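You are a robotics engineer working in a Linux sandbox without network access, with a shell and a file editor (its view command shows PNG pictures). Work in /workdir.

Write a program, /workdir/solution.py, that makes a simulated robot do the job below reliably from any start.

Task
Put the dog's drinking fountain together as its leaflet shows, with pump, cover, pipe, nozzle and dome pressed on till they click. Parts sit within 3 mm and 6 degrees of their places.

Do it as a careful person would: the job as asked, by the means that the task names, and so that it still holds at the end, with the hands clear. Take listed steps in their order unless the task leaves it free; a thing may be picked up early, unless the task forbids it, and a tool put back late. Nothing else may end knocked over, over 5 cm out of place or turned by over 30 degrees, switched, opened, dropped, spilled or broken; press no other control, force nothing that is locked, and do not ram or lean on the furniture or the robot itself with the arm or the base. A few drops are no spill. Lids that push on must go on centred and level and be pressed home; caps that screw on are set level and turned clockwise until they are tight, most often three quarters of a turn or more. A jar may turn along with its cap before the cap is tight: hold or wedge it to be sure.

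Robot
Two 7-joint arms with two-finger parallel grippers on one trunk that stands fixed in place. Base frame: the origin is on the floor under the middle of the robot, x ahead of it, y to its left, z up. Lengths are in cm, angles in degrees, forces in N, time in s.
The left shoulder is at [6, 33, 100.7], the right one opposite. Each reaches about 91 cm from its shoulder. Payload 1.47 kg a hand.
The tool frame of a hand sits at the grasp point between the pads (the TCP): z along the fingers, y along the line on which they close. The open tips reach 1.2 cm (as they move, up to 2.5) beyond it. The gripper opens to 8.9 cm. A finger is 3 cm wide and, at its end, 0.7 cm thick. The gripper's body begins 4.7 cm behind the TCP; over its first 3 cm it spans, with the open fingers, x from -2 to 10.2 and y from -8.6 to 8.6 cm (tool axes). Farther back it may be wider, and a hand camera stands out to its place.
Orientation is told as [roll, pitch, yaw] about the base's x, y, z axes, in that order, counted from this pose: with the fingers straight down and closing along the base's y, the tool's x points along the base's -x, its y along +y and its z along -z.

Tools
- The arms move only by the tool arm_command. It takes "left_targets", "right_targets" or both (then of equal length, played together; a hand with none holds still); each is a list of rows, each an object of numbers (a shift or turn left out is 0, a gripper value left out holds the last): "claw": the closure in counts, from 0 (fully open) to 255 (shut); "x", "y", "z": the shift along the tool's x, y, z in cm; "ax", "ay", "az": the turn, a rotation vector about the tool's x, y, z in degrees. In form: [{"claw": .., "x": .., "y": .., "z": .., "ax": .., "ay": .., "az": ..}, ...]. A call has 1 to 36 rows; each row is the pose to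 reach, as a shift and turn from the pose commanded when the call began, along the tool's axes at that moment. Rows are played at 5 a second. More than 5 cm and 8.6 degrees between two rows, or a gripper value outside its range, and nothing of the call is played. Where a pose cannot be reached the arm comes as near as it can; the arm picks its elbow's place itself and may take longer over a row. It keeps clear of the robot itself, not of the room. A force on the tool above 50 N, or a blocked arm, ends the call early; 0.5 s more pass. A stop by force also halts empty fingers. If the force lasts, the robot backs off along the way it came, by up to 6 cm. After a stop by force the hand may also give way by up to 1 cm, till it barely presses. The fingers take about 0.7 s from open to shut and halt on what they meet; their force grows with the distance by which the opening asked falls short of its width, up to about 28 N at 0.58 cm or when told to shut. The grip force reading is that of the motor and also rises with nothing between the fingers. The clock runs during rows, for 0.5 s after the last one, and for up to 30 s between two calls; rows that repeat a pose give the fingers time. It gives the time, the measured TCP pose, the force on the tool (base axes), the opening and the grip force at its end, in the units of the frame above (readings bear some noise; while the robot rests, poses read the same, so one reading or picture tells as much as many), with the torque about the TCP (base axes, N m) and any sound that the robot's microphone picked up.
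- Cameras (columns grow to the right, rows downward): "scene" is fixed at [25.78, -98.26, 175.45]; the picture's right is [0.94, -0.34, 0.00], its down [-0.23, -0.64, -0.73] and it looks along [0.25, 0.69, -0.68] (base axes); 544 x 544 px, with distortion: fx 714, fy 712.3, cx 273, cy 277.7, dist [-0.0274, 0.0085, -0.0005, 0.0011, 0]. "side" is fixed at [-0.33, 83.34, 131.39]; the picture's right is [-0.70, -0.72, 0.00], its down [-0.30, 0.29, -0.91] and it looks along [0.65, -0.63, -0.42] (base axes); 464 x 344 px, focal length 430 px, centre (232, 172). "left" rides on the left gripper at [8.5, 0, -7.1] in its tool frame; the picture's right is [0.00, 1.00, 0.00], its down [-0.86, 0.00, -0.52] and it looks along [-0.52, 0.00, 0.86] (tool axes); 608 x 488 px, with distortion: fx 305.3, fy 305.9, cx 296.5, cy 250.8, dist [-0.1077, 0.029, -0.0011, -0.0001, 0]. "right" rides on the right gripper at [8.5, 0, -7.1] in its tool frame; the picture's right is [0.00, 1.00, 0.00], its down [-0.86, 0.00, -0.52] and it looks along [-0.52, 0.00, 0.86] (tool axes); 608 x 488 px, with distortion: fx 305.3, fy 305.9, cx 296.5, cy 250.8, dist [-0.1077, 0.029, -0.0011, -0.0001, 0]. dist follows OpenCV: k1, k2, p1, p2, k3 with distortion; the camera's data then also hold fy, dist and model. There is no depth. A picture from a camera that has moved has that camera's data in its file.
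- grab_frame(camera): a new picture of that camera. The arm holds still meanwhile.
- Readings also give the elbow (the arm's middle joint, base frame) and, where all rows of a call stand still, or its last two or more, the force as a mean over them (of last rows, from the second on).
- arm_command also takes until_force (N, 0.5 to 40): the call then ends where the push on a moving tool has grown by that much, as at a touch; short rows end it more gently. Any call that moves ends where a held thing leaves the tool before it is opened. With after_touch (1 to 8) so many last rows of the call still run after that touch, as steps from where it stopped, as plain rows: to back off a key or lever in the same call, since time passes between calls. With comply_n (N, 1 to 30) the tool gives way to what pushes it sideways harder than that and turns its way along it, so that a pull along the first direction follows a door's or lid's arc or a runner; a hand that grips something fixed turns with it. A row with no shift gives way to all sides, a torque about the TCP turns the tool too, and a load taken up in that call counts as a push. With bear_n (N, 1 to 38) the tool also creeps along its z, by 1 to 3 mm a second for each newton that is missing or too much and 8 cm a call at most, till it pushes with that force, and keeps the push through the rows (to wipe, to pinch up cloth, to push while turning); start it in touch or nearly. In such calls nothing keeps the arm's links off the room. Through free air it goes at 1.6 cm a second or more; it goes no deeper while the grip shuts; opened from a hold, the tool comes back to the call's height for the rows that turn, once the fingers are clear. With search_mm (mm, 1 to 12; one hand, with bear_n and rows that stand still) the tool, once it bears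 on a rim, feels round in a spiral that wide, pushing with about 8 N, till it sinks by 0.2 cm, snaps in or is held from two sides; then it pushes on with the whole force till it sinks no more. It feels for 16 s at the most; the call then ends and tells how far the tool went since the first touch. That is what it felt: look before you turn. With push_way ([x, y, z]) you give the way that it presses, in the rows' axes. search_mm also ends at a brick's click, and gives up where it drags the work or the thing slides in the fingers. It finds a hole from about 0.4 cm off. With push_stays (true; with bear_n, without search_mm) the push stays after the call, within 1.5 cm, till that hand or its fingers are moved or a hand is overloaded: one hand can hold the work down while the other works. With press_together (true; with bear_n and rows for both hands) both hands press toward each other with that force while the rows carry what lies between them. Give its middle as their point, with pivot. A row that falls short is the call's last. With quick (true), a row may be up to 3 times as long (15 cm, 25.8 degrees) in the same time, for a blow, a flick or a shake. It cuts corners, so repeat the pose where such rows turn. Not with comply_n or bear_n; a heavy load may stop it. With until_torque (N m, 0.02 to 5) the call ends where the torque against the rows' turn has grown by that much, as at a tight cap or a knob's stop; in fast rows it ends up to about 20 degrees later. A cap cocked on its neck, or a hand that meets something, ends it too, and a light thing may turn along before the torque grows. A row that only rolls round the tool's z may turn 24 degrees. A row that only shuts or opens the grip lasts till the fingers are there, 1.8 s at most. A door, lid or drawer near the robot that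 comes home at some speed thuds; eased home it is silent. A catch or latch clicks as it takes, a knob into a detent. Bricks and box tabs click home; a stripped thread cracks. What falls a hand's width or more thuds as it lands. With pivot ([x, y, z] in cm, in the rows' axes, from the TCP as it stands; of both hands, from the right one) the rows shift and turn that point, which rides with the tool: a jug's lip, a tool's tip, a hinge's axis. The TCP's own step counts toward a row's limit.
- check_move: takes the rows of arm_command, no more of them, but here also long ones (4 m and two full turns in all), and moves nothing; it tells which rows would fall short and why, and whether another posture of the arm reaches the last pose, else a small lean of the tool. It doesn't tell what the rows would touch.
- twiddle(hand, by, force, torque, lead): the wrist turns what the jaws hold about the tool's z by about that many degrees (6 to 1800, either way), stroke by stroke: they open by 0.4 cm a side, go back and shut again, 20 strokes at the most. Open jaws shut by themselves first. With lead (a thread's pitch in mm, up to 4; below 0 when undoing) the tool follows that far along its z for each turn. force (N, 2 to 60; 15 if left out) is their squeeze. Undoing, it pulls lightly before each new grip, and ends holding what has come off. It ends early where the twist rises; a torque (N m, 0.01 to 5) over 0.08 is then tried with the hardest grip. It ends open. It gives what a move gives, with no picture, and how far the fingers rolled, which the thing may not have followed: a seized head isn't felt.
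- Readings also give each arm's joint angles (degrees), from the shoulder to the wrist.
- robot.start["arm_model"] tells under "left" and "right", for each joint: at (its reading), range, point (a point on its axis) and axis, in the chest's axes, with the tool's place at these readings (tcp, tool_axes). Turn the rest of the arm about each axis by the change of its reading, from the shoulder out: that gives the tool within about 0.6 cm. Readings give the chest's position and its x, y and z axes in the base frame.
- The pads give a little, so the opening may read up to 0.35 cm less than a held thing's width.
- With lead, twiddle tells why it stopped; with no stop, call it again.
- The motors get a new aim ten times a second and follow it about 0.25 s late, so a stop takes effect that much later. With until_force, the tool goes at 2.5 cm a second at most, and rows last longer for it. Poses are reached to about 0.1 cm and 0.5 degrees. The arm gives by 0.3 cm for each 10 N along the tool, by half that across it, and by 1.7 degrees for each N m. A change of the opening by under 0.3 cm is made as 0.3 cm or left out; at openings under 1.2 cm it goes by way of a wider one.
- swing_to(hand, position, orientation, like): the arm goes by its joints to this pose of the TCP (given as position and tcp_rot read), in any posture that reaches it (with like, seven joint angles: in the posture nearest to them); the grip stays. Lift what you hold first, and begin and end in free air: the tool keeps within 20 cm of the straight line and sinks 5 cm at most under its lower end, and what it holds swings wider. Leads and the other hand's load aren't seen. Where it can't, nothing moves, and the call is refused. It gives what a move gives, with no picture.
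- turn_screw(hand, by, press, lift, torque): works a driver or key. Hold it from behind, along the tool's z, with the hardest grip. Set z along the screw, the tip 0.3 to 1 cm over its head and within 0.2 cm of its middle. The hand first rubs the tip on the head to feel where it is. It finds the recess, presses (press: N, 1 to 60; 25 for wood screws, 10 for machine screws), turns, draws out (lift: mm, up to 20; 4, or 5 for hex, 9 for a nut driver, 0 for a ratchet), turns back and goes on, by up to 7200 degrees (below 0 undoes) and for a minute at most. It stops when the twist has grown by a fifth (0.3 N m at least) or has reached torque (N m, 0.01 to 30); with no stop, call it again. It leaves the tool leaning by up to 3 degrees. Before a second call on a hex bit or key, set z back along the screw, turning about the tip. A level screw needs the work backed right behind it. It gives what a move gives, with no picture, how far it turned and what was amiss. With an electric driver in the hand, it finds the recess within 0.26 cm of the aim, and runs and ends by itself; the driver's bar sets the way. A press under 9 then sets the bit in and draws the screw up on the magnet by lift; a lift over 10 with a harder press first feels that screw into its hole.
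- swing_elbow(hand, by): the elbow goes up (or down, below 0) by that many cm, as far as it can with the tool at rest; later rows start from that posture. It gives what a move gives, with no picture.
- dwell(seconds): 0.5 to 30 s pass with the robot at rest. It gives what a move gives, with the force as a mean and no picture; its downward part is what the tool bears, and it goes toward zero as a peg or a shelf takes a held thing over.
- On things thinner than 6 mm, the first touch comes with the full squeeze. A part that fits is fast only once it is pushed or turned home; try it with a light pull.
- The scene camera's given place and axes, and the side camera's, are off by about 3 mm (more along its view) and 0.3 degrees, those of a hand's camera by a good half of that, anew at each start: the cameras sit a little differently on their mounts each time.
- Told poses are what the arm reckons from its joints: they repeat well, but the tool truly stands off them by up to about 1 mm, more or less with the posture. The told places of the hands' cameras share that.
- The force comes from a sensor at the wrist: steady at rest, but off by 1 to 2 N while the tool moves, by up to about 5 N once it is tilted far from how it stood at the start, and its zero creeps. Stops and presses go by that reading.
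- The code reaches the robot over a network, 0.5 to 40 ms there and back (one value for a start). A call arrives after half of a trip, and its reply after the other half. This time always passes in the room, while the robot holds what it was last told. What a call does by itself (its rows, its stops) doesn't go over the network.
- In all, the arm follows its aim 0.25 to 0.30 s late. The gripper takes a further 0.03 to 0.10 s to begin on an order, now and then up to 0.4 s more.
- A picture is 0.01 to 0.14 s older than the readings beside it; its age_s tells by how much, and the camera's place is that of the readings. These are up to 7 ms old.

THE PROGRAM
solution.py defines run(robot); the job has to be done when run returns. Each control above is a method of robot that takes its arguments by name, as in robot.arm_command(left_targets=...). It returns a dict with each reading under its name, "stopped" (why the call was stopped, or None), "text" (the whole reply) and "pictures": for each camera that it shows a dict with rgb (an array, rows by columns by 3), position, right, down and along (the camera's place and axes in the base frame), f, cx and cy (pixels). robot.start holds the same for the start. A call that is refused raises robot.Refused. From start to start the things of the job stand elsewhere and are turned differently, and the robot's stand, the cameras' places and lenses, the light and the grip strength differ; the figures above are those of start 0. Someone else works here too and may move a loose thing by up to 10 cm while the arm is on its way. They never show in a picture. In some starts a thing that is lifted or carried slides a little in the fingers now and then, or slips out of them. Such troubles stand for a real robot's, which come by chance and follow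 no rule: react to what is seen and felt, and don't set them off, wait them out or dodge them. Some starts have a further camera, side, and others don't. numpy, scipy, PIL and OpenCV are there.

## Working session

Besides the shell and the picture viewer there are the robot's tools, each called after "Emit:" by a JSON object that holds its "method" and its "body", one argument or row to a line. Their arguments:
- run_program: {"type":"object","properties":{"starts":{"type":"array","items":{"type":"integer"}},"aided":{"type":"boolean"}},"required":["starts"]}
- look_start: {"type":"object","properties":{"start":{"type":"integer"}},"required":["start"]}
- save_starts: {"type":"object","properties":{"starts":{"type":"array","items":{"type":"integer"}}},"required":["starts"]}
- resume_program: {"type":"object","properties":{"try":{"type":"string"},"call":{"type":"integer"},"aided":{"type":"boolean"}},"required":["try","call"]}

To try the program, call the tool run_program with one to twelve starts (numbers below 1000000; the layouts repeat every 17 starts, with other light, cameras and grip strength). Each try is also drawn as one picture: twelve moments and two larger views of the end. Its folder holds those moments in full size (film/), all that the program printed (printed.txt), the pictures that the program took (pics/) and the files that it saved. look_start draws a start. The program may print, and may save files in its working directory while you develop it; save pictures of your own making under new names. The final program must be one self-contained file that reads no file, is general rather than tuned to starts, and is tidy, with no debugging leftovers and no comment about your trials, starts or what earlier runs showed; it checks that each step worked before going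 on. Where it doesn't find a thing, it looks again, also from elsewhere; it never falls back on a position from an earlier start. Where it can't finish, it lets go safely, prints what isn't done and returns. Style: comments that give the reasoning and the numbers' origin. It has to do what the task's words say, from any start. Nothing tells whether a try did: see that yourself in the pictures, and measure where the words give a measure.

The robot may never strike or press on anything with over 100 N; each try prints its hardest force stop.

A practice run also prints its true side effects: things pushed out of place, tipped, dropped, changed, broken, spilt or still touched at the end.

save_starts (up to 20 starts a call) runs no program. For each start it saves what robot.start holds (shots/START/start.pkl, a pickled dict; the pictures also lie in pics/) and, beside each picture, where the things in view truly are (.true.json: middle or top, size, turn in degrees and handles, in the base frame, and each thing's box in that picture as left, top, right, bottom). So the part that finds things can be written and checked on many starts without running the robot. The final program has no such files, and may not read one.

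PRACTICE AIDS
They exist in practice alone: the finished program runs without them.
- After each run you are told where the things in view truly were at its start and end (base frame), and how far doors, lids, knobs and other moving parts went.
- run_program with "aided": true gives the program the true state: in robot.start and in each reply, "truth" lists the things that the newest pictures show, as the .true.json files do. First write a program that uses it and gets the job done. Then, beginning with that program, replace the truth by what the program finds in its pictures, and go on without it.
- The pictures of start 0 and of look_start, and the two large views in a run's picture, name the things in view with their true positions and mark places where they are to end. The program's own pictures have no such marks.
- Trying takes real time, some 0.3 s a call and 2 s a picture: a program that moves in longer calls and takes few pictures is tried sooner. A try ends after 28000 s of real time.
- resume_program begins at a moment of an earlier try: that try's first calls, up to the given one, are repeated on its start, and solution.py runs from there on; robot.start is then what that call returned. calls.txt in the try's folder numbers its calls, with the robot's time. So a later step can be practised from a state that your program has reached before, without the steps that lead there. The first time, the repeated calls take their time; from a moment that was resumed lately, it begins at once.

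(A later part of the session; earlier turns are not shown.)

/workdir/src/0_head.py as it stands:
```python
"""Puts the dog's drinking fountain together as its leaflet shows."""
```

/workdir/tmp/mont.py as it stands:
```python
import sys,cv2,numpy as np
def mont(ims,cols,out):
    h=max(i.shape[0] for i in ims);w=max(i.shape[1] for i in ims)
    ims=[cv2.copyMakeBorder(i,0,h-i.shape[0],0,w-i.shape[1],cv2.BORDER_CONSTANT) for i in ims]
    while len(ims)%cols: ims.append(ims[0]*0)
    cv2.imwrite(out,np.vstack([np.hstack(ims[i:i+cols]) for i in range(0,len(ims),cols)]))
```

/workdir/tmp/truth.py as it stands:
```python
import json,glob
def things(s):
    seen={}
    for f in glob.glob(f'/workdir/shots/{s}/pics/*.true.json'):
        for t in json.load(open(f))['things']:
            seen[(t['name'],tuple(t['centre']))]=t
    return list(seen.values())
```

```bash
cd /workdir; cat src/d_scene.py; cat tmp/z_dev.py; cat build.sh
```

```text
# ---------------------------------------------------------------------------------------------
# What is known of the table and the things on it.
# ---------------------------------------------------------------------------------------------

CELL = 0.25
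GRID = np.moveaxis(np.mgrid[25:120:CELL, -90:90:CELL], 0, -1)   # the map: all that the arms reach
# A true match scores 0.5 to 0.9 from nearby and a chance match up to 0.4. So a new thing has to do well,
# while one that is expected only has to do fairly.
SURE, FAIR = 0.45, 0.3


def cells(points):
    index = np.round((points[..., :2] - GRID[0, 0]) / CELL).astype(int)
    return tuple(np.moveaxis(np.clip(index, 0, np.array(GRID.shape[:2]) - 1), -1, 0))


def cover(points):
    """The map cells within the outline of some points."""
    corners = cv2.convexHull(np.stack(cells(points)[::-1], 1).astype(np.int32))
    return cv2.fillConvexPoly(np.zeros(GRID.shape[:2], np.uint8), corners, 1) > 0


def room_in(mask):
    """For each map cell of a mask, the distance to the mask's border."""
    return cv2.distanceTransform(mask.astype(np.uint8), cv2.DIST_L2, cv2.DIST_MASK_PRECISE) * CELL


def wide_part(mask, radius):
    """What a disc of that radius can sweep within a mask."""
    return room_in(room_in(mask) < radius) < radius


def widened(heights, margin):
    return cv2.dilate(heights, cv2.getStructuringElement(cv2.MORPH_ELLIPSE, (2 * round(margin / CELL) + 1,) * 2))


def resting(kind, lean):
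    """The pose of a kind that rests at height 0 with its middle over the origin and its axis leaning to +x."""
    pose = turn(Y * lean) @ shift(*-kind.body.middle)
    return raised(pose, -carry(pose, kind.body.corners)[:, 2].min())


def lean_of(thing):
    return angle_between(thing.axis, Z)


def is_lying(thing):
    return 25 < lean_of(thing) < 155


def facing_skin(picture, body, pose):
    """Some points on the side of a body that is turned to the camera."""
    eye, skin, normals = carry(inverse(pose), picture.eye), body.skin[:300], body.normals[:300]
    return carry(pose, skin[(unit(eye - skin) * normals).sum(1) > 0.35])


def rate(thing, pictures, others=()):
    """How well the pictures bear a thing out (0 to about 0.8), and the most of it that one could show."""
    scores, shares = [], []
    for picture in pictures:
        sight = Sight(picture, thing.kind.body, thing.pose, others)
        skin = facing_skin(picture, thing.kind.body, thing.pose)
        pixels = picture.project(skin[picture.shows(skin, others)])
        seen = picture.sample(picture.open_view, pixels).sum()
        painted = picture.sample(picture.colours[thing.kind.colour], pixels).sum() / seen if seen > 3 else 1.0
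        # Bores and shade hide up to 40 % of a part's paint.
        scores.append(sight.match(thing.pose, np.zeros((1, 3)), 0.6)[0] * min(1, painted / 0.6) / thing.kind.clarity)
        shares.append(sight.share)
    return np.average(scores, weights=np.square(shares) + 1e-6), max(shares)


def hold_in(picture, load):
    """The part in the fingers as a picture shows it, with its pose in the tool frame."""
    body, tool = load.kind.body, picture.tool
    pose = tool @ load.pose
    # Where it shows as expected, its distance is known better from how it was taken than from its size,
    # and so is the lean of a small part: 1 degree moves its edges by less than a pixel.
    kept, free = (Thing(load.kind, refine([(body, pose)], [picture], [0.1, 0.1, 0, lean, lean, lean],
                                          axes=picture.axes.T) @ pose) for lean in (1.0 * (body.reach > 4), 2.0))
    kept.score = rate(kept, [picture])[0]
    trials = [kept]
    if kept.score < FAIR or length(kept.middle - carry(pose, body.middle)) > 0.15 or gap(free.pose, pose)[1] > 4:
        # It has slid between the pads, or swung about them.
        tip = tool @ shift(0, 0, 1.7)
        for angle in range(-24, 25, 8):
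            slid = tip @ turn(Y * angle) @ inverse(tip) @ pose
            slid = align([(body, slid)], [picture], lattice(1.0, 0.08, tool[:3, 0], tool[:3, 2])) @ slid
            slid = refine([(body, slid)], [picture], [0.2, 0.05, 0.2, 1, 5, 1], axes=tool[:3, :3]) @ slid
            trials.append(Thing(load.kind, slid, rate(Thing(load.kind, slid), [picture])[0] - 0.05))
    best = max(trials, key=lambda thing: thing.score)
    return Thing(load.kind, inverse(tool) @ best.pose, best.score)


def guesses(kind, lean, picture, area, level):
    """Tries a kind in every turn at every place where the picture shows its colour."""
    body = kind.body
    period = kind.repeat if lean % 180 == 0 else 180 if kind.reversible else 360
    # The turns are so close that no point of it is more than 0.35 cm from where it is in one of them.
    count = max(1, int(np.ceil(np.radians(period) * body.reach / 0.7)))
    poses = [turn(Z * period * k / count) @ resting(kind, lean) for k in range(count)]
    pixel = (picture.eye[2] - level) / picture.focal[0]
    painted = picture.colours[kind.colour] * picture.spare
    solid = np.maximum(painted, 0.8 * (picture.open_view - picture.colours["table"]) * picture.spare)

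    stride = 2 if body.radius > 5 else 1
    places = GRID[::stride, ::stride][area[::stride, ::stride]]
    places = np.c_[places, np.full(len(places), level)]
    nearby = cv2.blur(painted, (int(2 * body.radius / pixel) + 1,) * 2)
    places = places[picture.sample(nearby, picture.project(places + carry(poses[0], body.middle))) > 0.15]

    # First by outline, which is cheap: filled inside and clear around. Within a tile a thing looks the same.
    tiles = np.unique(np.floor(places[:, :2] / (6 * stride)), axis=0, return_inverse=True)[1].ravel()
    trials = []
    for tile in np.unique(tiles):
        centre = places[tiles == tile].mean(0)
        shifts = places[tiles == tile] - centre
        moves = picture.project(centre + carry(poses[0], body.middle) + shifts)
        moves = (moves - moves.mean(0))[:, None]
        for pose in poses:
            pose = shift(*centre) @ pose
            inside = picture.project(facing_skin(picture, body, pose))
            rim = cv2.convexHull(picture.project(carry(pose, body.corners[::3])).astype(np.float32))[:, 0]
            rim = rim + unit(rim - rim.mean(0)) * 0.7 / pixel
            filled = picture.sample(solid, inside[:30] + moves).mean(1)
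            fit = np.where(filled > 0.65, filled - 0.3 * picture.sample(solid, rim[::2] + moves).mean(1), 0)
            if fit.max() > 0:
                trials.append((fit.max(), pose, shifts[fit > fit.max() - 0.15]))

    # Then by edges. An outline says less of a small thing, so more of its trials go on.
    for _, pose, shifts in sorted(trials, key=lambda trial: -trial[0])[:int(4 + 500 / body.reach ** 2)]:
        sight = Sight(picture, body, pose)
        scores = sight.match(pose, shifts, max(0.6, round(0.3 * stride / pixel) / 2)) * min(1, 1.5 * sight.share)
        yield Thing(kind, shift(*shifts[scores.argmax()]) @ pose, scores.max())


class Scene:
    def __init__(self, level):
        self.level = level                              # the table's height
        self.loose = []                                 # things that lie about
        self.stack = []                                 # the basin and what has been fitted, in order
        self.leads = {}                                 # for a missing kind, the places worth a closer look
        self.bare = np.zeros(GRID.shape[:2], bool)      # where the table's top has been seen, or a part on it

    def of_kind(self, kind):
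        return [thing for thing in self.loose if thing.kind is kind]

    def bodies(self, without=()):
        return [(thing.kind.body, thing.pose) for thing in self.stack + self.loose if thing not in without]

    def map_table(self, pictures):
        points = np.dstack([GRID, np.full(self.bare.shape, self.level)])
        for picture in pictures:
            plain = picture.colours["table"] * (length(picture.edge_field(1.0)) < 0.45)
            self.bare |= wide_part(picture.sample(plain, picture.project(points)) > 0.9, 1.5)

    def top(self):
        """The table's extent. Floor and paper can have its colour, but an edge parts them from it."""
        pieces, _ = ndimage.label(wide_part(self.bare, 1.5))
        return cover(GRID[pieces == pieces[cells(self.stack[0].middle)] if self.stack else pieces > 0])

    def foreign(self, radius=2.0):
        """Where something wide stands that is no known part (the leaflet, a plant), or nothing was seen."""
        past_front_edge = np.maximum.accumulate(self.top(), 0)
        return wide_part(past_front_edge & ~self.bare, radius)

    def heights(self, things, with_foreign=False):
        """The height of what stands on each map cell, widened by a cell; 0 where nothing does."""
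        heights = np.zeros(self.bare.shape, np.float32)
        if with_foreign and self.stack:
            # The leaflet leans back by 26 degrees and is 28 cm high; 15 degrees are counted on.
            foreign = self.foreign()
            heights[:] = foreign * (self.level + np.minimum(4 + np.cumsum(foreign, 0) * CELL * 3.7, 28))
        for thing in things:
            points = carry(thing.pose, np.r_[thing.kind.body.skin, thing.kind.body.corners])
            np.maximum.at(heights, cells(points), points[:, 2])
        return widened(heights, CELL)

    def account(self, pictures):
        """Marks what the known things explain, so that nothing else is seen into it."""
        for picture in pictures:
            claimed = np.zeros(picture.spare.shape, np.uint8)
            for thing in self.stack + self.loose:
                mask = picture.silhouette(thing.kind.body, thing.pose)
                if thing.kind not in (BASIN, STAND):
                    claimed |= mask
                elif mask.any():
                    # Other things may rest on these, so only their edges are theirs.
                    points = Sight(picture, thing.kind.body, thing.pose).points
                    for pixel in picture.project(carry(thing.pose, points[length(points[:, :2]) > 1])):
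                        cv2.circle(claimed, pixel.round().astype(int), 2, 1, -1)
            picture.spare = 1 - cv2.dilate(claimed, np.ones((3, 3))).astype(np.float32)

    def settle(self, thing, pictures, height=0.4):
        """Fits a roughly placed thing to the pictures and gives its score; None if they can't show it."""
        others = self.bodies(without=[thing] + self.of_kind(STAND))
        lean = 8 if is_lying(thing) else 0
        freedom = [1, 1, height, lean, lean, 20 if lean or thing.kind.repeat else 0]
        thing.pose = refine([(thing.kind.body, thing.pose)], pictures, freedom, others, (4, 2.5, 2)) @ thing.pose
        thing.score, share = rate(thing, pictures, others)
        return thing.score if share > 0.5 else None

    def rested(self, thing):
        """A thing's pose when it is let down on what lies under it: one picture tells its height poorly."""
        points = carry(thing.pose, thing.kind.body.corners)
        foot = points[:, 2].min()
        floors = self.heights([other for other in self.stack + self.of_kind(STAND) if other is not thing])
        under = np.maximum(floors[cells(points[points[:, 2] < foot + 0.3])], self.level)
        under = under[np.abs(under - foot) < 1.5]
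        return raised(thing.pose, np.median(under) - foot if len(under) else 0)

    def confirm(self, thing, picture, closely=False):
        """Fits a known thing to a new picture. False if that shows that the thing isn't there."""
        kind, first, trials = thing.kind, thing.pose, []
        poses = [first]
        if closely and is_lying(thing):
            # From afar the two ends of a small thing look alike, and so do its ways of leaning.
            spot = shift(*thing.middle[:2], carry(first, kind.body.corners)[:, 2].min())
            poses += [spot @ turn(Z * (bearing(thing.axis) + half)) @ resting(kind, lean)
                      for half in (0, 180)[:2 - kind.reversible] for lean in (65, *kind.leans)]
        for thing.pose in poses:
            pose = self.rested(thing)
            others = self.bodies(without=[thing] + self.of_kind(STAND))
            thing.pose = align([(kind.body, pose)], [picture], lattice(1.0, 0.12, X, Y), others) @ pose
            if is_lying(thing):
                self.settle(thing, [picture], height=0.2)
            thing.pose = self.rested(thing)
            trials.append((self.settle(thing, [picture], height=0), thing.pose))
        score, pose = max(trials, key=lambda trial: trial[0] or 0)
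        thing.pose = pose if score and score > FAIR else first
        return score is None or score > FAIR

    def locate_stack(self, pictures):
        """Fits the fountain to the pictures as one body. False if they don't show it."""
        basin = self.stack[0]
        for span, step, blur in ((1.0, 0.12, 1.5), (12, 0.3, 3.0)):
            motion = align([(BASIN.body, basin.pose)], pictures, lattice(span, step, X, Y), self.bodies([basin]), blur)
            motion = refine([(BASIN.body, motion @ basin.pose)], pictures, [0.5, 0.5, 0, 0, 0, 0],
                            [(thing.kind.body, motion @ thing.pose) for thing in self.stack[1:]]) @ motion
            basin.score, share = rate(Thing(BASIN, motion @ basin.pose), pictures,
                                      [(thing.kind.body, motion @ thing.pose) for thing in self.stack[1:]])
            if basin.score > FAIR:
                break
        else:
            return False
        # The next part goes on the last ones, so they have the last word. The holder may have turned.
        guides = [thing for thing in self.stack if thing.kind is PIPE or thing in self.stack[-2:]]
        guides = guides[len(guides) > 1 and guides[0] is basin:]
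        motion = refine([(thing.kind.body, motion @ thing.pose) for thing in guides], pictures,
                        [0.1, 0.1, 0, 0, 0, 5 * any(thing.kind is HOLDER for thing in guides)],
                        [(thing.kind.body, motion @ thing.pose) for thing in self.stack if thing not in guides]) @ motion
        for thing in self.stack:
            thing.pose = motion @ thing.pose
        return True

    def clashes(self, thing):
        """Whether a thing would take up the room of a known one."""
        for other in self.stack + self.loose:
            if other.kind is BASIN:
                if apart(thing.middle, other.middle) < 2.5:
                    return True
            elif STAND not in (thing.kind, other.kind) and length(thing.middle - other.middle) < 2:
                return True
        return False

    def lose(self, thing):
        (self.loose if thing in self.loose else self.stack).remove(thing)
        self.leads[thing.kind] = [thing.middle]

    def search(self, kind, pictures):
        """Looks for one more thing of a kind, first in the posture in which it usually rests."""
        leans = [90, 0] if kind is NOZZLE else [0] + [90] * bool(kind.leans)
        leans += [180] * (not kind.reversible and kind not in (BASIN, STAND))
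        area = (room_in(self.top()) > 0.5) & (room_in(~self.foreign(kind.body.radius + 2)) > 1)
        area &= apart(np.abs(GRID), SHOULDER) < 88
        self.account(pictures)
        found, doubtful = [], []
        for lean in leans:
            trials = [(guess, picture) for picture in pictures
                      for guess in guesses(kind, lean, picture, area, self.level) if not self.clashes(guess)]
            trials.sort(key=lambda trial: -trial[0].score)
            if kind is PIPE and lean == 0:
                trials[:0] = [(Thing(PIPE, raised(stand.pose, STAND_TOP)), pictures[-1]) for stand in self.of_kind(STAND)]
            for guess, picture in trials[:8]:
                if self.settle(guess, [picture]):
                    doubtful.append((guess.score * (1.5 if lean == leans[0] else 1), guess.middle))
                    if (self.settle(guess, pictures) or 0) > SURE:
                        found.append(guess)
            if any(thing.score > SURE + 0.1 for thing in found):
                break
        for picture in pictures:
            picture.spare = np.ones_like(picture.spare)
        if not found:
            leads = self.leads.setdefault(kind, [])
            for score, place in sorted(doubtful, key=lambda entry: -entry[0]):
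                if score > FAIR and len(leads) < 4 and all(apart(place, lead) > 8 for lead in leads):
                    leads.append(place)
            return None
        best = max(found, key=lambda thing: thing.score)
        best.pose = self.rested(best)
        self.settle(best, pictures, height=0)
        (self.stack if kind is BASIN else self.loose).append(best)
        self.bare |= room_in(~cover(carry(best.pose, kind.body.corners))) < 1
        return best


# ---- dev hooks
import pickle, time, traceback, builtins
LOG=open('log.txt','w')
def print(*a):
    builtins.print(*a,file=LOG,flush=True)
    if str(a[0]).startswith(('The ','Not ','Trace','{')): builtins.print(*a)
np.set_printoptions(precision=2, suppress=True, linewidth=200)
NAME={'fountain basin':BASIN,'peg stand':STAND,'pump':PUMP,'impeller':IMPELLER,'pump cover':COVER,'foam sleeve':FOAM,'riser pipe':PIPE,'slotted tower':TOWER,'filter holder':HOLDER,'charcoal filter':FILTER,'steel drinking plate':PLATE,'nozzle':NOZZLE,'splash dome':DOME}
DEV=dict(n=0,log=[],job=None,truth=[])
def err(th):
    c=[t for t in DEV['truth'] if NAME.get(t['name']) is th.kind]
    if not c: return '?'
    m=th.middle if th.kind is not STAND else carry(th.pose,np.array([0,0,1.9]))
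    t=min(c,key=lambda t:length(np.array(t['centre'])-m)); ax=turn(Z*t['yaw'])@turn(Y*t['tilt'])
    return f"e{m-t['centre']} a{angle_between(ax[:3,2],th.axis):.1f}"+(f" y{wrap(bearing(th.pose[:3,0])-t['yaw'],180):.1f}" if th.kind.repeat>=180 else '')
def show(p): return f"{place_of(p)} tilt{angle_between(p[:3,2],-Z):.0f} az{bearing(p[:3,0]):.0f}"
def hook(owner,name,after):
    f=owner[name] if isinstance(owner,dict) else getattr(owner,name)
    def g(*a,**k):
        t0=time.process_time(); r=f(*a,**k); s=after(r,*a,**k); dt=time.process_time()-t0
        if s: print(s+(f' cpu{dt:.0f}' if dt>2 else ''))
        return r
    owner.__setitem__(name,g) if isinstance(owner,dict) else setattr(owner,name,g)
def _pic(r,arm):
    DEV['n']+=1; DEV['truth']=arm.readings.get('truth') or []; j=DEV['job']; pk=lambda ts:[(t.kind.name,t.pose.copy()) for t in ts]
    DEV['log'].append(dict(n=DEV['n'],side=arm.side,tool=arm.pose,w=arm.opening,mount=arm.mount,tab=arm.table_colour,level=j.scene.level,stack=pk(j.scene.stack),loose=pk(j.scene.loose),load=pk([arm.load] if arm.load else []),truth=DEV['truth']))
    DEV['tool']=arm.pose
    return f" pic{DEV['n']} {arm.side} t{arm.readings['t']:.0f} {show(arm.pose)} w{arm.opening}"
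hook(Arm,'picture',_pic)
def _play(r,arm,rows,**k):
    o=arm.readings; h=o.pop('heard',None)
    if h or (r and 'as much as' not in r): return f"  !! t{o['t']:.0f} {arm.side} heard={h} stopped={r} {show(arm.pose)} w{arm.opening}"
hook(Arm,'play',_play)
hook(Arm,'nudge',lambda r,arm,s:f"     nudge {place_of(arm.pose)} F{arm.read('ft_force')}")
hook(Arm,'sink',lambda r,arm,p:f"   sink free={r} off{place_of(arm.pose)-place_of(p)}")
hook(Arm,'lower',lambda r,arm,p:f"   lower free={r} off{place_of(arm.pose)-place_of(p)} q{arm.read('joint angles').round()}")
hook(Arm,'grip',lambda r,arm,w:f"   grip {w:.1f} -> {arm.opening} {arm.read('grip_force')}N F{arm.read('ft_force')}" if arm.read('grip_force')>2 and arm.opening>.5 else None)
hook(Arm,'can_reach',lambda r,arm,p,l:None if r else f"  !! cannot reach {arm.side} {show(p)}")
hook(Scene,'search',lambda r,sc,k,p:f"  search {k.name}: "+(f"{r.score:.2f} {r.middle} lean{lean_of(r):.0f} {err(r)}" if r else 'none'))
hook(Scene,'confirm',lambda r,sc,t,p,closely=False:f"  confirm {t.kind.name} {r} {t.score:.2f} {t.middle} lean{lean_of(t):.0f} {err(t)}" if closely or not r else None)
hook(Scene,'locate_stack',lambda r,sc,p:f"  stack {r} {sc.stack[0].score:.2f} {sc.stack[0].middle} {err(sc.stack[0])} top {err(sc.stack[-1])}")
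hook(globals(),'hold_in',lambda r,p,l:f"  hold {r.score:.2f} d{place_of(r.pose)-place_of(l.pose)} r{rotation_of(r.pose@inverse(l.pose))} {err(Thing(r.kind,p.tool@r.pose))}")
hook(Planner,'route',lambda r,pl,t:f"ROUTE {t.kind.name} {r[0].side} {show(r[1]@r[2])} -> {'seat' if r[3].is_seat else place_of(r[3].poses[0])}")
hook(Job,'feel',lambda r,j,p,opening,span,force:f"  FEEL {r:.2f} clicked={[a.clicked for a in j.arms]} t{j.readings['t']:.0f}")
_move=Arm.move
def _m(s,*p,**k):
    q=s.read('joint angles'); p0=s.pose
    try: return _move(s,*p,**k)
    except Trouble:
        print('  !! MOVE',s.side,len(p),'from',show(p0),q,'to',show(p[-1]),'at',show(s.pose),s.read('joint angles'),' | '.join(l for l in s.readings['text'].split('\n') if not l.startswith(('left_','right_','chest','truth')))[:600]); raise
Arm.move=_m
_init=Job.__init__
def _i(s,r): _init(s,r); DEV['job']=s
Job.__init__=_i
_run=run
class Timed:
    def __init__(s,r): s.r=r; s.start=r.start; s.Refused=r.Refused; s.T={}
    def __getattr__(s,n):
        def f(**k):
            t0=time.time(); o=getattr(s.r,n)(**k); s.T[n]=round(s.T.get(n,0)+time.time()-t0,1); return o
        return f
ATTEMPTS=3
def run(robot):
    t0=time.time(); robot=Timed(robot)
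    try: _run(robot)
    except Exception: print(traceback.format_exc())
    print(robot.T,'real',round(time.time()-t0),'cpu',round(time.process_time()),'mounts',[a.mount for a in DEV['job'].arms],'level',DEV['job'].scene.level)
    pickle.dump(DEV['log'],open('log.pkl','wb'))
#!/bin/sh
cd /workdir
cat src/0_head.py src/[a-y]_*.py > solution.py
[ "$1" = dev ] && cat tmp/z_dev.py >> solution.py
python3 -m py_compile solution.py
```

```bash
cd /workdir; grep -n "" runs/013_start3/log.txt | grep -v "nudge" | sed -n '20,400p' | cut -c1-170 | awk 'NR>95' | head -230
```

```text
159:  stack True 0.60 [66.    1.45 77.28] e[ 0.   -0.05  0.18] a0.0 top e[0.   0.05 0.15] a0.0
160:   lower free=True off[-0.03  0.   -0.07] q[ 12.  50.  29.  60. -23.  74.   8.]
161: pic27 left t312 [66.02  1.4  89.69] tilt1 az-30 w1.76
162:  hold 0.68 d[-0.02 -0.02 -0.  ] r[-0.07 -0.21  0.  ] e[ 0.09 -0.05  0.28] a1.4
163:  stack True 0.60 [65.98  1.45 77.28] e[-0.02 -0.05  0.18] a0.0 top e[-0.02  0.05  0.15] a0.0
164:   sink free=False off[ 0.11 -0.    0.35]
168:   lower free=True off[0.05 0.02 0.03] q[  9.  43.  29.  71. -22.  63.   9.]
169:   sink free=False off[ 0.06 -0.    1.04]
174:  !! t329 left heard=snap stopped=None [66.38  1.19 90.37] tilt10 az-30 w0.0
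176:  !! t330 left heard=pop stopped=None [66.39  1.23 90.49] tilt8 az-30 w0.0
178:  FEEL 0.02 clicked=[True, False] t330
179:ROUTE slotted tower left [63.19 24.02 82.75] tilt10 az-15 -> seat
180: pic28 left t336 [63.26 24.07 87.61] tilt10 az-15 w8.8
181:  confirm slotted tower True 0.67 [62.84 24.01 78.15] lean0 e[0.04 0.01 0.15] a0.0
182:   lower free=True off[-0.04  0.02 -0.07] q[-16.  25.  26. 110. -15.  38.   4.]
183: pic29 left t339 [63.33 23.89 84.92] tilt10 az-15 w7.51
184:  confirm slotted tower True 0.66 [62.79 24.02 78.15] lean0 e[-0.01  0.02  0.15] a0.0
185:   lower free=True off[-0.01 -0.01  0.01] q[-14.  27.  25. 111. -17.  35.   5.]
186:   grip 0.0 -> 5.95 28.1N F[-0.1  0.6 -0.1]
187: pic30 left t346 [62.17  3.66 98.14] tilt10 az-30 w5.95
188:  hold 0.62 d[0.04 0.02 0.04] r[-0.52 -0.44 -0.09] e[ 0.07 -0.    0.08] a0.3
189:  stack True 0.64 [66.06  1.54 77.28] e[0.06 0.04 0.18] a0.0 top e[0.06 0.04 0.05] a0.0
190:   lower free=True off[-0.02  0.08 -0.04] q[  7.  42.  30.  78. -24.  55.  10.]
191: pic31 left t352 [66.39  1.35 88.97] tilt11 az-30 w5.95
192:  hold 0.60 d[-0.    0.06  0.  ] r[-0.13 -0.05 -0.02] e[ 0.05 -0.01  0.21] a1.2
193:  stack True 0.62 [66.03  1.51 77.28] e[0.03 0.01 0.18] a0.0 top e[0.03 0.01 0.05] a0.0
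194:   sink free=True off[-0.03 -0.06 -0.01]
195:   lower free=True off[ 0.01  0.01 -0.07] q[ 13.  51.  27.  60. -22.  73.   7.]
196:   sink free=False off[0.06 0.04 2.46]
201:  FEEL -0.05 clicked=[False, False] t371
202:ROUTE filter holder left [83.25 39.72 78.25] tilt20 az-4 -> seat
203: pic32 left t378 [83.17 39.78 87.47] tilt20 az-4 w8.84
204:  confirm filter holder True 0.73 [84.12 39.78 75.65] lean0 e[ 0.02 -0.02  0.15] a0.0 y-0.0
205:   lower free=True off[ 0.01 -0.03  0.01] q[-16.  62.  18.  56. -17.  44.  -3.]
206: pic33 left t383 [83.29 39.81 80.76] tilt20 az-4 w4.2
207:  confirm filter holder True 0.64 [84.12 39.83 75.65] lean0 e[0.02 0.03 0.15] a0.0 y0.2
208:   lower free=True off[ 0.05 -0.05  0.08] q[-15.  65.  18.  56. -17.  42.  -3.]
209:   grip 0.0 -> 2.68 27.9N F[ 0.2  0.6 -0.2]
210: pic34 left t391 [ 58.56   5.93 101.6 ] tilt20 az-30 w2.68
211:  hold 0.55 d[ 0.04 -0.01  0.02] r[ 0.25  0.78 -0.04] e[0.   0.   0.12] a0.6 y-0.1
212:  stack True 0.67 [65.99  1.43 77.28] e[-0.01 -0.07  0.18] a0.0 top e[-0.01  0.03  0.15] a0.0
213:   lower free=True off[-0.06  0.02 -0.06] q[ -0.  32.  34.  92. -24.  42.  12.]
214: pic35 left t397 [65.21  1.87 92.49] tilt19 az-30 w2.68
215:  hold 0.59 d[ 0.   -0.04  0.  ] r[ 0.72  0.17 -0.  ] e[ 0.03 -0.04  0.1 ] a1.0 y0.6
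216:  stack True 0.67 [65.99  1.43 77.28] e[-0.01 -0.07  0.18] a0.0 top e[-0.01  0.03  0.15] a0.0
217:   sink free=False off[ 0.04 -0.02  0.13]
222:   lower free=True off[0.06 0.02 0.03] q[ 12.  51.  29.  60. -23.  74.   8.]
223:   sink free=False off[-0.   -0.    2.79]
228:  FEEL -0.09 clicked=[False, False] t420
229:ROUTE charcoal filter right [ 64.35 -46.42  77.  ] tilt0 az-92 -> seat
230: pic36 right t432 [ 64.33 -46.4   87.39] tilt0 az-92 w8.8
231:  confirm charcoal filter True 0.61 [ 64.49 -43.53  75.  ] lean0 e[ 0.09 -0.03  0.1 ] a0.0 y-0.3
232:   lower free=True off[0.08 0.01 0.07] q[ 16.  44. -37.  93.  32.  53.  59.]
233: pic37 right t438 [ 64.64 -46.62  78.91] tilt0 az-92 w6.32
234:  confirm charcoal filter True 0.55 [ 64.5  -43.62  75.  ] lean0 e[ 0.1  -0.12  0.1 ] a0.0 y-2.2
235:   lower free=True off[-0.06 -0.03 -0.03] q[ 16.  46. -36.  94.  33.  51.  60.]
236:   grip 0.0 -> 4.72 26.7N F[-0.7 -0.2 -0.2]
237: pic38 right t448 [ 61.72   3.92 100.83] tilt0 az-60 w4.72
238:  hold 0.52 d[-0.09 -0.06 -0.04] r[ 0.32  1.73 -1.49] e[ 0.18 -0.1   0.16] a1.7 y2.2
239:  stack True 0.67 [65.97  1.56 77.28] e[-0.03  0.06  0.18] a0.0 top e[-0.03  0.16  0.15] a0.0 y-0.6
240:   lower free=True off[ 0.01 -0.02 -0.02] q[ 44.  47. -30.  66.  25.  73.  78.]
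241: pic39 right t455 [65.02 -2.62 88.86] tilt2 az-63 w4.72
242:  hold 0.52 d[ 0.04  0.02 -0.01] r[0.28 0.2  0.44] e[ 0.16 -0.12  0.2 ] a2.2 y1.8
243:  stack True 0.64 [65.98  1.44 77.28] e[-0.02 -0.06  0.18] a0.0 top e[-0.02  0.04  0.15] a0.0 y-0.2
244:   sink free=True off[ 0.03  0.03 -0.06]
245:   lower free=True off[-0.05  0.08 -0.09] q[ 40.  44. -15.  69.  11.  69.   9.]
246:   sink free=False off[0.01 0.01 1.14]
251:  FEEL -0.11 clicked=[False, False] t472
252:ROUTE charcoal filter left [ 58.74 -18.69  77.18] tilt13 az-70 -> seat
253: pic40 left t489 [ 58.71 -18.76  90.51] tilt13 az-71 w8.84
254:  confirm charcoal filter True 0.56 [ 59.95 -21.65  75.  ] lean0 e[-0.05 -0.05  0.1 ] a0.0 y0.2
255:   lower free=True off[-0.02 -0.02 -0.06] q[ 27.  62.  29.  61. -24.  51. -17.]
256: pic41 left t496 [ 58.59 -18.48  78.96] tilt13 az-70 w6.24
257:  confirm charcoal filter True 0.50 [ 59.9  -21.66  75.  ] lean0 e[-0.1  -0.06  0.1 ] a0.0 y1.5
258:   lower free=True off[-0.06 -0.02 -0.02] q[ 27.  63.  28.  62. -25.  49. -15.]
259:   grip 0.0 -> 4.8 27.9N F[ 0.1  0.7 -0.1]
260: pic42 left t505 [63.04 12.05 92.67] tilt13 az-62 w4.8
261:  hold 0.64 d[-0.09  0.09  0.22] r[-0.73  0.83  0.87] e[-0.05  0.05 -0.1 ] a0.8 y-0.6
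262:  stack True 0.56 [65.87  1.28 77.28] e[-0.13 -0.22  0.18] a0.0 top e[ 0.07 -0.31  0.2 ] a0.0 y2.1
263:   lower free=True off[-0.03  0.03  0.  ] q[ -1.  39.  32.  84. -15.  53. -29.]
264: pic43 left t508 [66.53  5.61 89.52] tilt12 az-60 w4.8
265:  hold 0.64 d[ 0.    0.   -0.01] r[-0.26 -0.08  0.1 ] e[-0.08 -0.01 -0.11] a0.8 y-0.1
266:  stack True 0.57 [65.9   1.42 77.28] e[-0.1  -0.08  0.18] a0.0 top e[ 0.13 -0.21  0.2 ] a0.0 y3.2
267:   sink free=True off[-0.03 -0.01 -0.04]
268:   lower free=True off[ 0.07  0.11 -0.03] q[ 13.  47.  21.  66. -17.  62.   4.]
269:   sink free=False off[0.06 0.05 1.26]
274:  FEEL 0.00 clicked=[False, False] t526
275:ROUTE steel plate right [ 75.14 -25.03  78.4 ] tilt10 az45 -> seat
276: pic44 right t540 [ 75.1  -25.04  87.51] tilt10 az45 w8.88
277:  confirm steel plate True 0.66 [ 74.96 -25.35  75.35] lean0 e[ 0.06 -0.05  0.15] a0.0
278:   lower free=True off[-0.03  0.   -0.  ] q[ 24.  55. -30.  71.  38.  56. -59.]
279: pic45 right t545 [ 75.26 -25.01  80.01] tilt10 az45 w4.52
280:  confirm steel plate True 0.60 [ 74.93 -25.31  75.35] lean0 e[ 0.03 -0.01  0.15] a0.0
281:   lower free=True off[-0.02  0.03 -0.  ] q[ 24.  56. -30.  71.  38.  54. -59.]
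282:   grip 0.0 -> 3.0 27.6N F[-0.1  0.4 -0.4]
283: pic46 right t553 [ 59.18  -2.54 102.45] tilt10 az30 w3.0
284:  hold 0.44 d[-0.01  0.   -0.  ] r[ 0.25 -0.83  0.04] e[ 0.08 -0.08  0.2 ] a0.9
285:  stack True 0.68 [66.14  1.46 77.28] e[ 0.14 -0.04  0.18] a0.0 top e[ 0.31 -0.11  0.2 ] a0.0 y0.2
286:   lower free=True off[ 0.01 -0.05  0.01] q[ 52.  45. -36.  69.  28.  63. -14.]
287: pic47 right t559 [66.51  1.64 92.62] tilt11 az30 w3.0
288:  hold 0.51 d[-0.04 -0.   -0.02] r[-0.59 -0.72 -0.12] e[0.02 0.   0.18] a1.4
289:  stack True 0.68 [66.14  1.46 77.28] e[ 0.14 -0.04  0.18] a0.0 top e[ 0.31 -0.11  0.2 ] a0.0 y0.2
290:   sink free=True off[0.09 0.04 0.14]
291:   lower free=True off[ 0.1  -0.07  0.06] q[ 50.  50. -36.  64.  30.  66. -14.]
292:   sink free=False off[0.07 0.08 1.76]
297:  FEEL -0.03 clicked=[False, False] t575
298:ROUTE nozzle left [53.78 44.33 77.11] tilt39 az19 -> seat cpu3
299: pic48 left t590 [53.78 44.38 87.8 ] tilt40 az19 w8.88
300:  confirm nozzle True 0.42 [53.52 44.44 75.48] lean89 e[0.02 0.04 0.18] a1.1
301:   lower free=True off[-0.01  0.05  0.02] q[-16.  49.   3.  74.   0.  97.   4.]
302: pic49 left t597 [53.64 44.53 80.41] tilt39 az18 w4.12
303:  confirm nozzle True 0.41 [53.56 44.49 75.47] lean85 e[0.06 0.09 0.17] a4.5
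304:   lower free=True off[-0.02  0.03  0.02] q[-16.  48.   2.  80.   0.  88.   4.]
305:   grip 0.0 -> 2.6 27.9N F[-0.4  0.6 -0.2]
306: pic50 left t606 [62.75  5.07 94.67] tilt50 az-44 w2.6
307:  hold 0.50 d[0.02 0.06 0.01] r[ 0. -0.  0.] e[-0.07  0.02  0.22] a3.9
308:  stack True 0.67 [65.9   1.34 77.28] e[-0.1  -0.16  0.18] a0.0 top e[-0.2  -0.16  0.15] a0.0
309:   lower free=True off[-0.06  0.04  0.07] q[-15.  33.  52. 114.  56.  -9. -83.]
310: pic51 left t610 [64.67  2.63 90.98] tilt50 az-45 w2.6
311:  hold 0.45 d[ 0.01 -0.04  0.01] r[-0. -0. -0.] e[-0.12 -0.01  0.23] a3.9
312:  stack True 0.65 [65.94  1.41 77.28] e[-0.06 -0.09  0.18] a0.0 top e[-0.16 -0.09  0.15] a0.0
313:   sink free=False off[ 0.06 -0.03  1.26]
318:   sink free=False off[0.05 0.01 1.24]
323:   sink free=False off[ 0.07 -0.03  1.28]
329:   sink free=False off[-0.03  0.01  1.27]
334:   sink free=False off[-0.03 -0.07  1.24]
339:   sink free=False off[0.04 0.01 1.48]
345:   sink free=False off[-0.05 -0.09  1.24]
350:   sink free=False off[0.   0.03 1.55]
355:   sink free=False off[ 0.05 -0.06  1.58]
360:   sink free=False off[ 0.07 -0.07  1.56]
365:   sink free=False off[ 0.08 -0.04  1.51]
370:   sink free=False off[ 0.02 -0.    1.45]
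374:   sink free=False off[ 0.02 -0.01  1.42]
379:The nozzle: it does not go in.
380: pic52 left t695 [60.74 19.65 82.78] tilt40 az60 w2.6
381:  hold 0.47 d[ 0.02 -0.11  0.01] r[-0. -0. -0.] e[-0.    0.17  0.13] a4.3
382:   lower free=True off[-0.04 -0.02 -0.04] q[-4. 47.  6. 84. 32. 73. 45.]
383:   sink free=False off[0.05 0.02 0.47]
384:ROUTE nozzle left [60.83 19.64 77.1 ] tilt40 az60 -> seat cpu5
385: pic53 left t709 [60.84 19.66 87.63] tilt40 az60 w8.88
386:  confirm nozzle True 0.38 [60.46 19.54 75.46] lean89 e[-0.04  0.14  0.16] a90.0
387:   lower free=True off[-0.04 -0.05 -0.  ] q[-3. 44.  6. 85. 31. 75. 47.]
388: pic54 left t715 [60.49 19.61 80.37] tilt39 az60 w4.04
389:  confirm nozzle True 0.35 [60.5  19.56 75.46] lean89 e[-0.    0.16  0.16] a89.9
390:   lower free=True off[-0.05  0.01 -0.01] q[-3. 47.  6. 86. 31. 71. 45.]
391:   grip 0.0 -> 2.52 27.7N F[-0.1  0.7 -0.5]
392: pic55 left t725 [62.38  4.93 94.69] tilt51 az-45 w2.52
393:  hold 0.68 d[0.1  0.05 0.06] r[-0.  0. -0.] e[-0.1  -0.06  0.28] a0.5
394:  stack True 0.68 [65.81  1.43 77.28] e[-0.19 -0.07  0.18] a0.0 top e[-0.18 -0.07  0.15] a0.0
395:   lower free=True off[-0.03  0.07  0.01] q[-13.  32.  51. 112.  69.  -8. -95.]
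396: pic56 left t729 [64.57  2.78 90.89] tilt50 az-45 w2.52
397:  hold 0.65 d[0.02 0.01 0.01] r[-0. -0. -0.] e[-0.1  -0.03  0.27] a1.0
398:  stack True 0.69 [65.83  1.46 77.28] e[-0.17 -0.04  0.18] a0.0 top e[-0.17 -0.04  0.15] a0.0
399:The nozzle: as it is held now, the hand has no room.
400: pic57 left t735 [61.27 19.9  81.42] tilt40 az60 w2.52
401:  hold 0.59 d[ 0.02 -0.14  0.01] r[-0. -0. -0.] e[0.05 0.24 0.01] a85.4
402:   lower free=True off[0.05 0.02 0.  ] q[ 0. 48.  1. 81. 35. 76. 44.]
403:   sink free=False off[-0.08 -0.02  0.37]
404:ROUTE nozzle left [61.33 19.89 77.1 ] tilt40 az60 -> seat cpu4
405: pic58 left t748 [61.28 19.8  87.62] tilt40 az60 w8.84
406:  confirm nozzle True 0.38 [60.89 19.7  75.47] lean89 e[-0.01  0.1   0.17] a90.0
407:   lower free=True off[0.   0.1  0.03] q[ 0. 45.  1. 83. 34. 76. 45.]
408: pic59 left t754 [60.96 19.92 80.41] tilt39 az60 w4.08
409:  confirm nozzle True 0.39 [60.96 19.78 75.46] lean88 e[0.06 0.18 0.16] a89.7
410:   lower free=True off[ 0.01 -0.02 -0.04] q[ 1. 47.  0. 84. 34. 72. 44.]
411:   grip 0.0 -> 2.56 27.3N F[-0.2  0.6 -0.4]
412: pic60 left t764 [63.42  5.85 91.98] tilt50 az-60 w2.56
413:  hold 0.63 d[0.13 0.05 0.08] r[ 0. -0.  0.] e[-0.02 -0.1   0.27] a2.1
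414:  stack True 0.71 [65.98  1.38 77.28] e[-0.02 -0.12  0.18] a0.0 top e[-0.02 -0.12  0.15] a0.0
415:   lower free=True off[-0.02  0.08 -0.04] q[  -6.   28.   34.  109.   66.   16. -100.]
416: pic61 left t767 [65.11  3.01 90.83] tilt50 az-60 w2.56
417:  hold 0.66 d[ 0.01 -0.03  0.01] r[0. 0. 0.] e[-0.02 -0.14  0.22] a2.0
418:  stack True 0.69 [65.94  1.49 77.28] e[-0.06 -0.01  0.18] a0.0 top e[-0.06 -0.01  0.15] a0.0
419:   sink free=False off[ 0.06 -0.08  1.06]
424:   sink free=False off[ 0.02 -0.02  1.04]
430:   sink free=False off[0.01 0.02 1.05]
435:   sink free=False off[ 0.06 -0.    1.09]
441:   sink free=False off[0.04 0.02 1.04]
446:   sink free=False off[ 0.04 -0.    1.28]
451:   sink free=False off[ 0.01 -0.09  1.32]
456:   sink free=False off[ 0.05 -0.07  1.36]
461:   sink free=False off[ 0.11 -0.06  1.31]
466:   sink free=False off[0.08 0.03 1.33]
471:   sink free=False off[ 0.05 -0.02  1.3 ]
476:   sink free=False off[ 0.11 -0.1   1.26]
481:   sink free=False off[ 0.07 -0.03  1.23]
486:The nozzle: it does not go in.
487:Not done: the nozzle could not be fitted.
488:{'arm_command': 3988.7, 'grab_frame': 76.9, 'check_move': 53.2} real 4254 cpu 99 mounts [array([-0.08, -0.17,  0.11]), array([ 0.11,  0.09, -0.11])] level 74.15333271
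```

```bash
cd /workdir; sed -n '164,178p;313,345p;419,446p' runs/013_start3/log.txt | cut -c1-150; cat tmp/dev.py | head -80
```

```text
   sink free=False off[ 0.11 -0.    0.35]
     nudge [66.02  1.4  87.6 ] F[2.1 0.5 3.9]
     nudge [66.03  1.41 87.59] F[0.7 0.6 7. ]
     nudge [66.02  1.43 87.61] F[ 2.8 -0.8 -0.5]
   lower free=True off[0.05 0.02 0.03] q[  9.  43.  29.  71. -22.  63.   9.]
   sink free=False off[ 0.06 -0.    1.04]
     nudge [66.58  1.16 90.56] F[-0.5  0.4  3.9]
     nudge [66.47  1.18 90.5 ] F[-0.3  0.6  8.1]
     nudge [66.39  1.23 90.47] F[-0.2  0.4 12. ]
     nudge [66.36  1.2  90.44] F[-0.7  0.4 17.6]
  !! t329 left heard=snap stopped=None [66.38  1.19 90.37] tilt10 az-30 w0.0
     nudge [66.38  1.19 90.37] F[ 3.1 -1.5 20.7]
  !! t330 left heard=pop stopped=None [66.39  1.23 90.49] tilt8 az-30 w0.0
     nudge [66.39  1.23 90.49] F[-0.1  1.1  2.4]
  FEEL 0.02 clicked=[True, False] t330
   sink free=False off[ 0.06 -0.03  1.26]
     nudge [64.69  2.65 89.61] F[0.7 0.5 4.4]
     nudge [64.69  2.67 89.61] F[0.7 0.5 4.7]
     nudge [64.69  2.63 89.57] F[0.6 0.8 6.8]
     nudge [64.64  2.63 89.61] F[0.4 0.5 0.9]
   sink free=False off[0.05 0.01 1.24]
     nudge [64.89  2.65 89.62] F[-0.1  0.3  3.8]
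     nudge [64.86  2.64 89.58] F[0.2 0.5 5.4]
     nudge [64.85  2.62 89.57] F[0.4 0.5 5.7]
     nudge [64.76  2.56 89.61] F[0.6 0.7 0.8]
   sink free=False off[ 0.07 -0.03  1.28]
     nudge [64.72  2.81 89.63] F[0.4 0.2 4. ]
     nudge [64.67  2.82 89.56] F[ 0.5 -0.3  5.6]
     nudge [64.68  2.78 89.52] F[ 0.8 -0.2  6.8]
     nudge [64.68  2.81 89.5 ] F[ 0.5 -0.7  7.8]
     nudge [64.65  2.82 89.56] F[0.7 0.  0.7]
   sink free=False off[-0.03  0.01  1.27]
     nudge [64.5   2.68 89.58] F[ 1.  -0.2  4.2]
     nudge [64.5   2.68 89.58] F[ 0.8 -0.2  4.7]
     nudge [64.52  2.67 89.55] F[ 0.9 -0.3  5.8]
     nudge [64.55  2.68 89.59] F[ 0.8 -0.1  1.1]
   sink free=False off[-0.03 -0.07  1.24]
     nudge [64.67  2.46 89.61] F[0.2 0.8 4.4]
     nudge [64.66  2.48 89.57] F[0.2 0.8 5.9]
     nudge [64.66  2.49 89.56] F[0.3 0.6 6.4]
     nudge [64.64  2.58 89.58] F[0.3 0.4 0.7]
   sink free=False off[0.04 0.01 1.48]
     nudge [65.    2.67 89.64] F[-0.6  0.5  2.6]
     nudge [64.99  2.67 89.58] F[-0.6  0.5  5.2]
     nudge [64.94  2.64 89.54] F[-0.3  0.6  5.9]
     nudge [64.97  2.61 89.5 ] F[-0.4  0.8  7. ]
     nudge [64.91  2.56 89.54] F[-0.4  0.5  1. ]
   sink free=False off[-0.05 -0.09  1.24]
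   sink free=False off[ 0.06 -0.08  1.06]
     nudge [65.04  2.99 89.66] F[0.3 0.8 4.2]
     nudge [65.01  2.98 89.62] F[0.3 0.6 5.3]
     nudge [65.    3.03 89.57] F[0.6 0.4 6.7]
     nudge [64.95  3.1  89.61] F[ 0.4 -0.2  1.3]
   sink free=False off[ 0.02 -0.02  1.04]
     nudge [65.21  3.04 89.66] F[-0.1  0.3  4.4]
     nudge [65.19  3.04 89.63] F[0.1 0.3 5.3]
     nudge [65.19  3.04 89.62] F[0.2 0.4 5.8]
     nudge [65.14  3.02 89.58] F[0.2 0.5 6.7]
     nudge [65.13  3.04 89.62] F[0.4 0.7 0.9]
   sink free=False off[0.01 0.02 1.05]
     nudge [65.05  3.24 89.66] F[0.4 0.  4. ]
     nudge [65.05  3.22 89.62] F[0.4 0.1 5.3]
     nudge [65.02  3.26 89.58] F[0.1 0.  6.6]
     nudge [65.04  3.23 89.63] F[0.4 0.1 1. ]
   sink free=False off[ 0.06 -0.    1.09]
     nudge [64.87  3.04 89.67] F[0.6 0.1 4.1]
     nudge [64.86  3.03 89.63] F[0.3 0.3 5.3]
     nudge [64.86  3.02 89.62] F[0.4 0.6 5.6]
     nudge [64.8   3.03 89.59] F[1.2 0.4 6.5]
     nudge [64.82  3.03 89.64] F[0.4 0.3 1.1]
   sink free=False off[0.04 0.02 1.04]
     nudge [64.96  2.83 89.63] F[0.2 0.9 4.6]
     nudge [65.    2.86 89.59] F[0.1 1.  4.9]
     nudge [64.99  2.85 89.59] F[0. 1. 6.]
     nudge [64.92  2.86 89.63] F[0.3 1.1 1. ]
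   sink free=False off[ 0.04 -0.    1.28]
import os; os.environ["OPENBLAS_NUM_THREADS"]="1"
import sys,glob,pickle,json,cv2,numpy as np
sys.path.insert(0,'/workdir/tmp')
from mont import mont
from truth import things
import cam
exec(''.join(open(f).read() for f in sorted(glob.glob('/workdir/src/[a-y]_*.py'))))
NAME={'fountain basin':BASIN,'peg stand':STAND,'pump':PUMP,'impeller':IMPELLER,'pump cover':COVER,'foam sleeve':FOAM,'riser pipe':PIPE,'slotted tower':TOWER,'filter holder':HOLDER,'charcoal filter':FILTER,'steel drinking plate':PLATE,'nozzle':NOZZLE,'splash dome':DOME}
def true_pose(t):
    k=NAME[t['name']]; c=np.array(t['centre'],float)
    if t['tilt']>3: R=turn(Z*t['yaw'])@turn(Y*t['tilt'])
    else: R=turn(Z*t['yaw'])
    m=k.body.middle.copy()
    if k is STAND: m[2]=1.9
    P=shift(*c)@R@shift(*-m)
    if t['tilt']<=3: P[2,3]=t['foot_top_z'][0]
    return P
def tool_of(p):
    A=np.array([p['right'],p['down'],p['along']]); L=np.array([[0,1,0],[-.855,0,-.519],[-.519,0,.855]])
    R=Rotation.from_matrix(A.T@L).as_matrix(); T=np.eye(4); T[:3,:3]=R; T[:3,3]=np.array(p['position'])-R@[8.5,0,-7.1]; return T
def fpic(f,w=8.88,mount=np.zeros(3)):
    p=cam.load(f); return Picture(p,tool_of(p),w,mount)
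def spic(d,mount=np.zeros(3)):
    T=np.eye(4); T[:3,:3]=d['R']; T[:3,3]=d['P']; return Picture(d['pic'],T,d['w'],mount)
def draw(pic,items,k=1,crop=None,others=(),gamma=1):
    im=cv2.resize((255*(pic.rgb[:,:,::-1]/255)**gamma).astype(np.uint8),None,fx=k,fy=k,interpolation=cv2.INTER_CUBIC)
    for body,pose in items:
        s=Sight(pic,body,pose,others)
        for (u,v),w in zip(pic.project(carry(pose,s.points)),s.weights):
            cv2.circle(im,(int((u+.5)*k*16-8),int((v+.5)*k*16-8)),12,(0,0,255) if w==1 else (255,0,255),-1,cv2.LINE_AA,4)
    if crop is not None:
        c,r=crop; u,v=((pic.project(c)+.5)*k).astype(int); im=cv2.copyMakeBorder(im,r,r,r,r,cv2.BORDER_CONSTANT); u=min(max(u,0),im.shape[1]-2*r); v=min(max(v,0),im.shape[0]-2*r); im=im[v:v+2*r,u:u+2*r].copy()
    return im
np.set_printoptions(precision=2,suppress=True,linewidth=170)
KINDS={k.name:k for k in NAME.values()}
def replay(run):
    "get(n) -> (picture, scene, load, truth) for a dev run"
    L=pickle.load(open(f'/workdir/runs/{run}/log.pkl','rb')); F=[f for f in sorted(glob.glob(f'/workdir/runs/{run}/pics/*.png'),key=lambda f:int(os.path.basename(f).split('_')[0])) if not os.path.basename(f).startswith('000')]
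    assert len(F)==len(L),(len(F),len(L))
    cal={}
    for h,o in (('left',0),('right',3)):
        ps=[Picture(cam.load(F[k]),L[k]['tool'],L[k]['w'],np.zeros(3)) for k in range(o,o+3)]
        cal[h]=np.median([mount_error(p) for p in ps],0),table_colour(ps,74)
    def get(n):
        d=L[n-1]; p=Picture(cam.load(F[n-1]),d['tool'],d['w'],cal[d['side']][0]); p.sort_colours(cal[d['side']][1])
        sc=Scene(d['level']); mk=lambda l:[Thing(KINDS[k],q.copy()) for k,q in l]; sc.stack,sc.loose=mk(d['stack']),mk(d['loose'])
        return p,sc,(mk(d['load']) or [None])[0],d['truth']
    get.L=L
    return get
```

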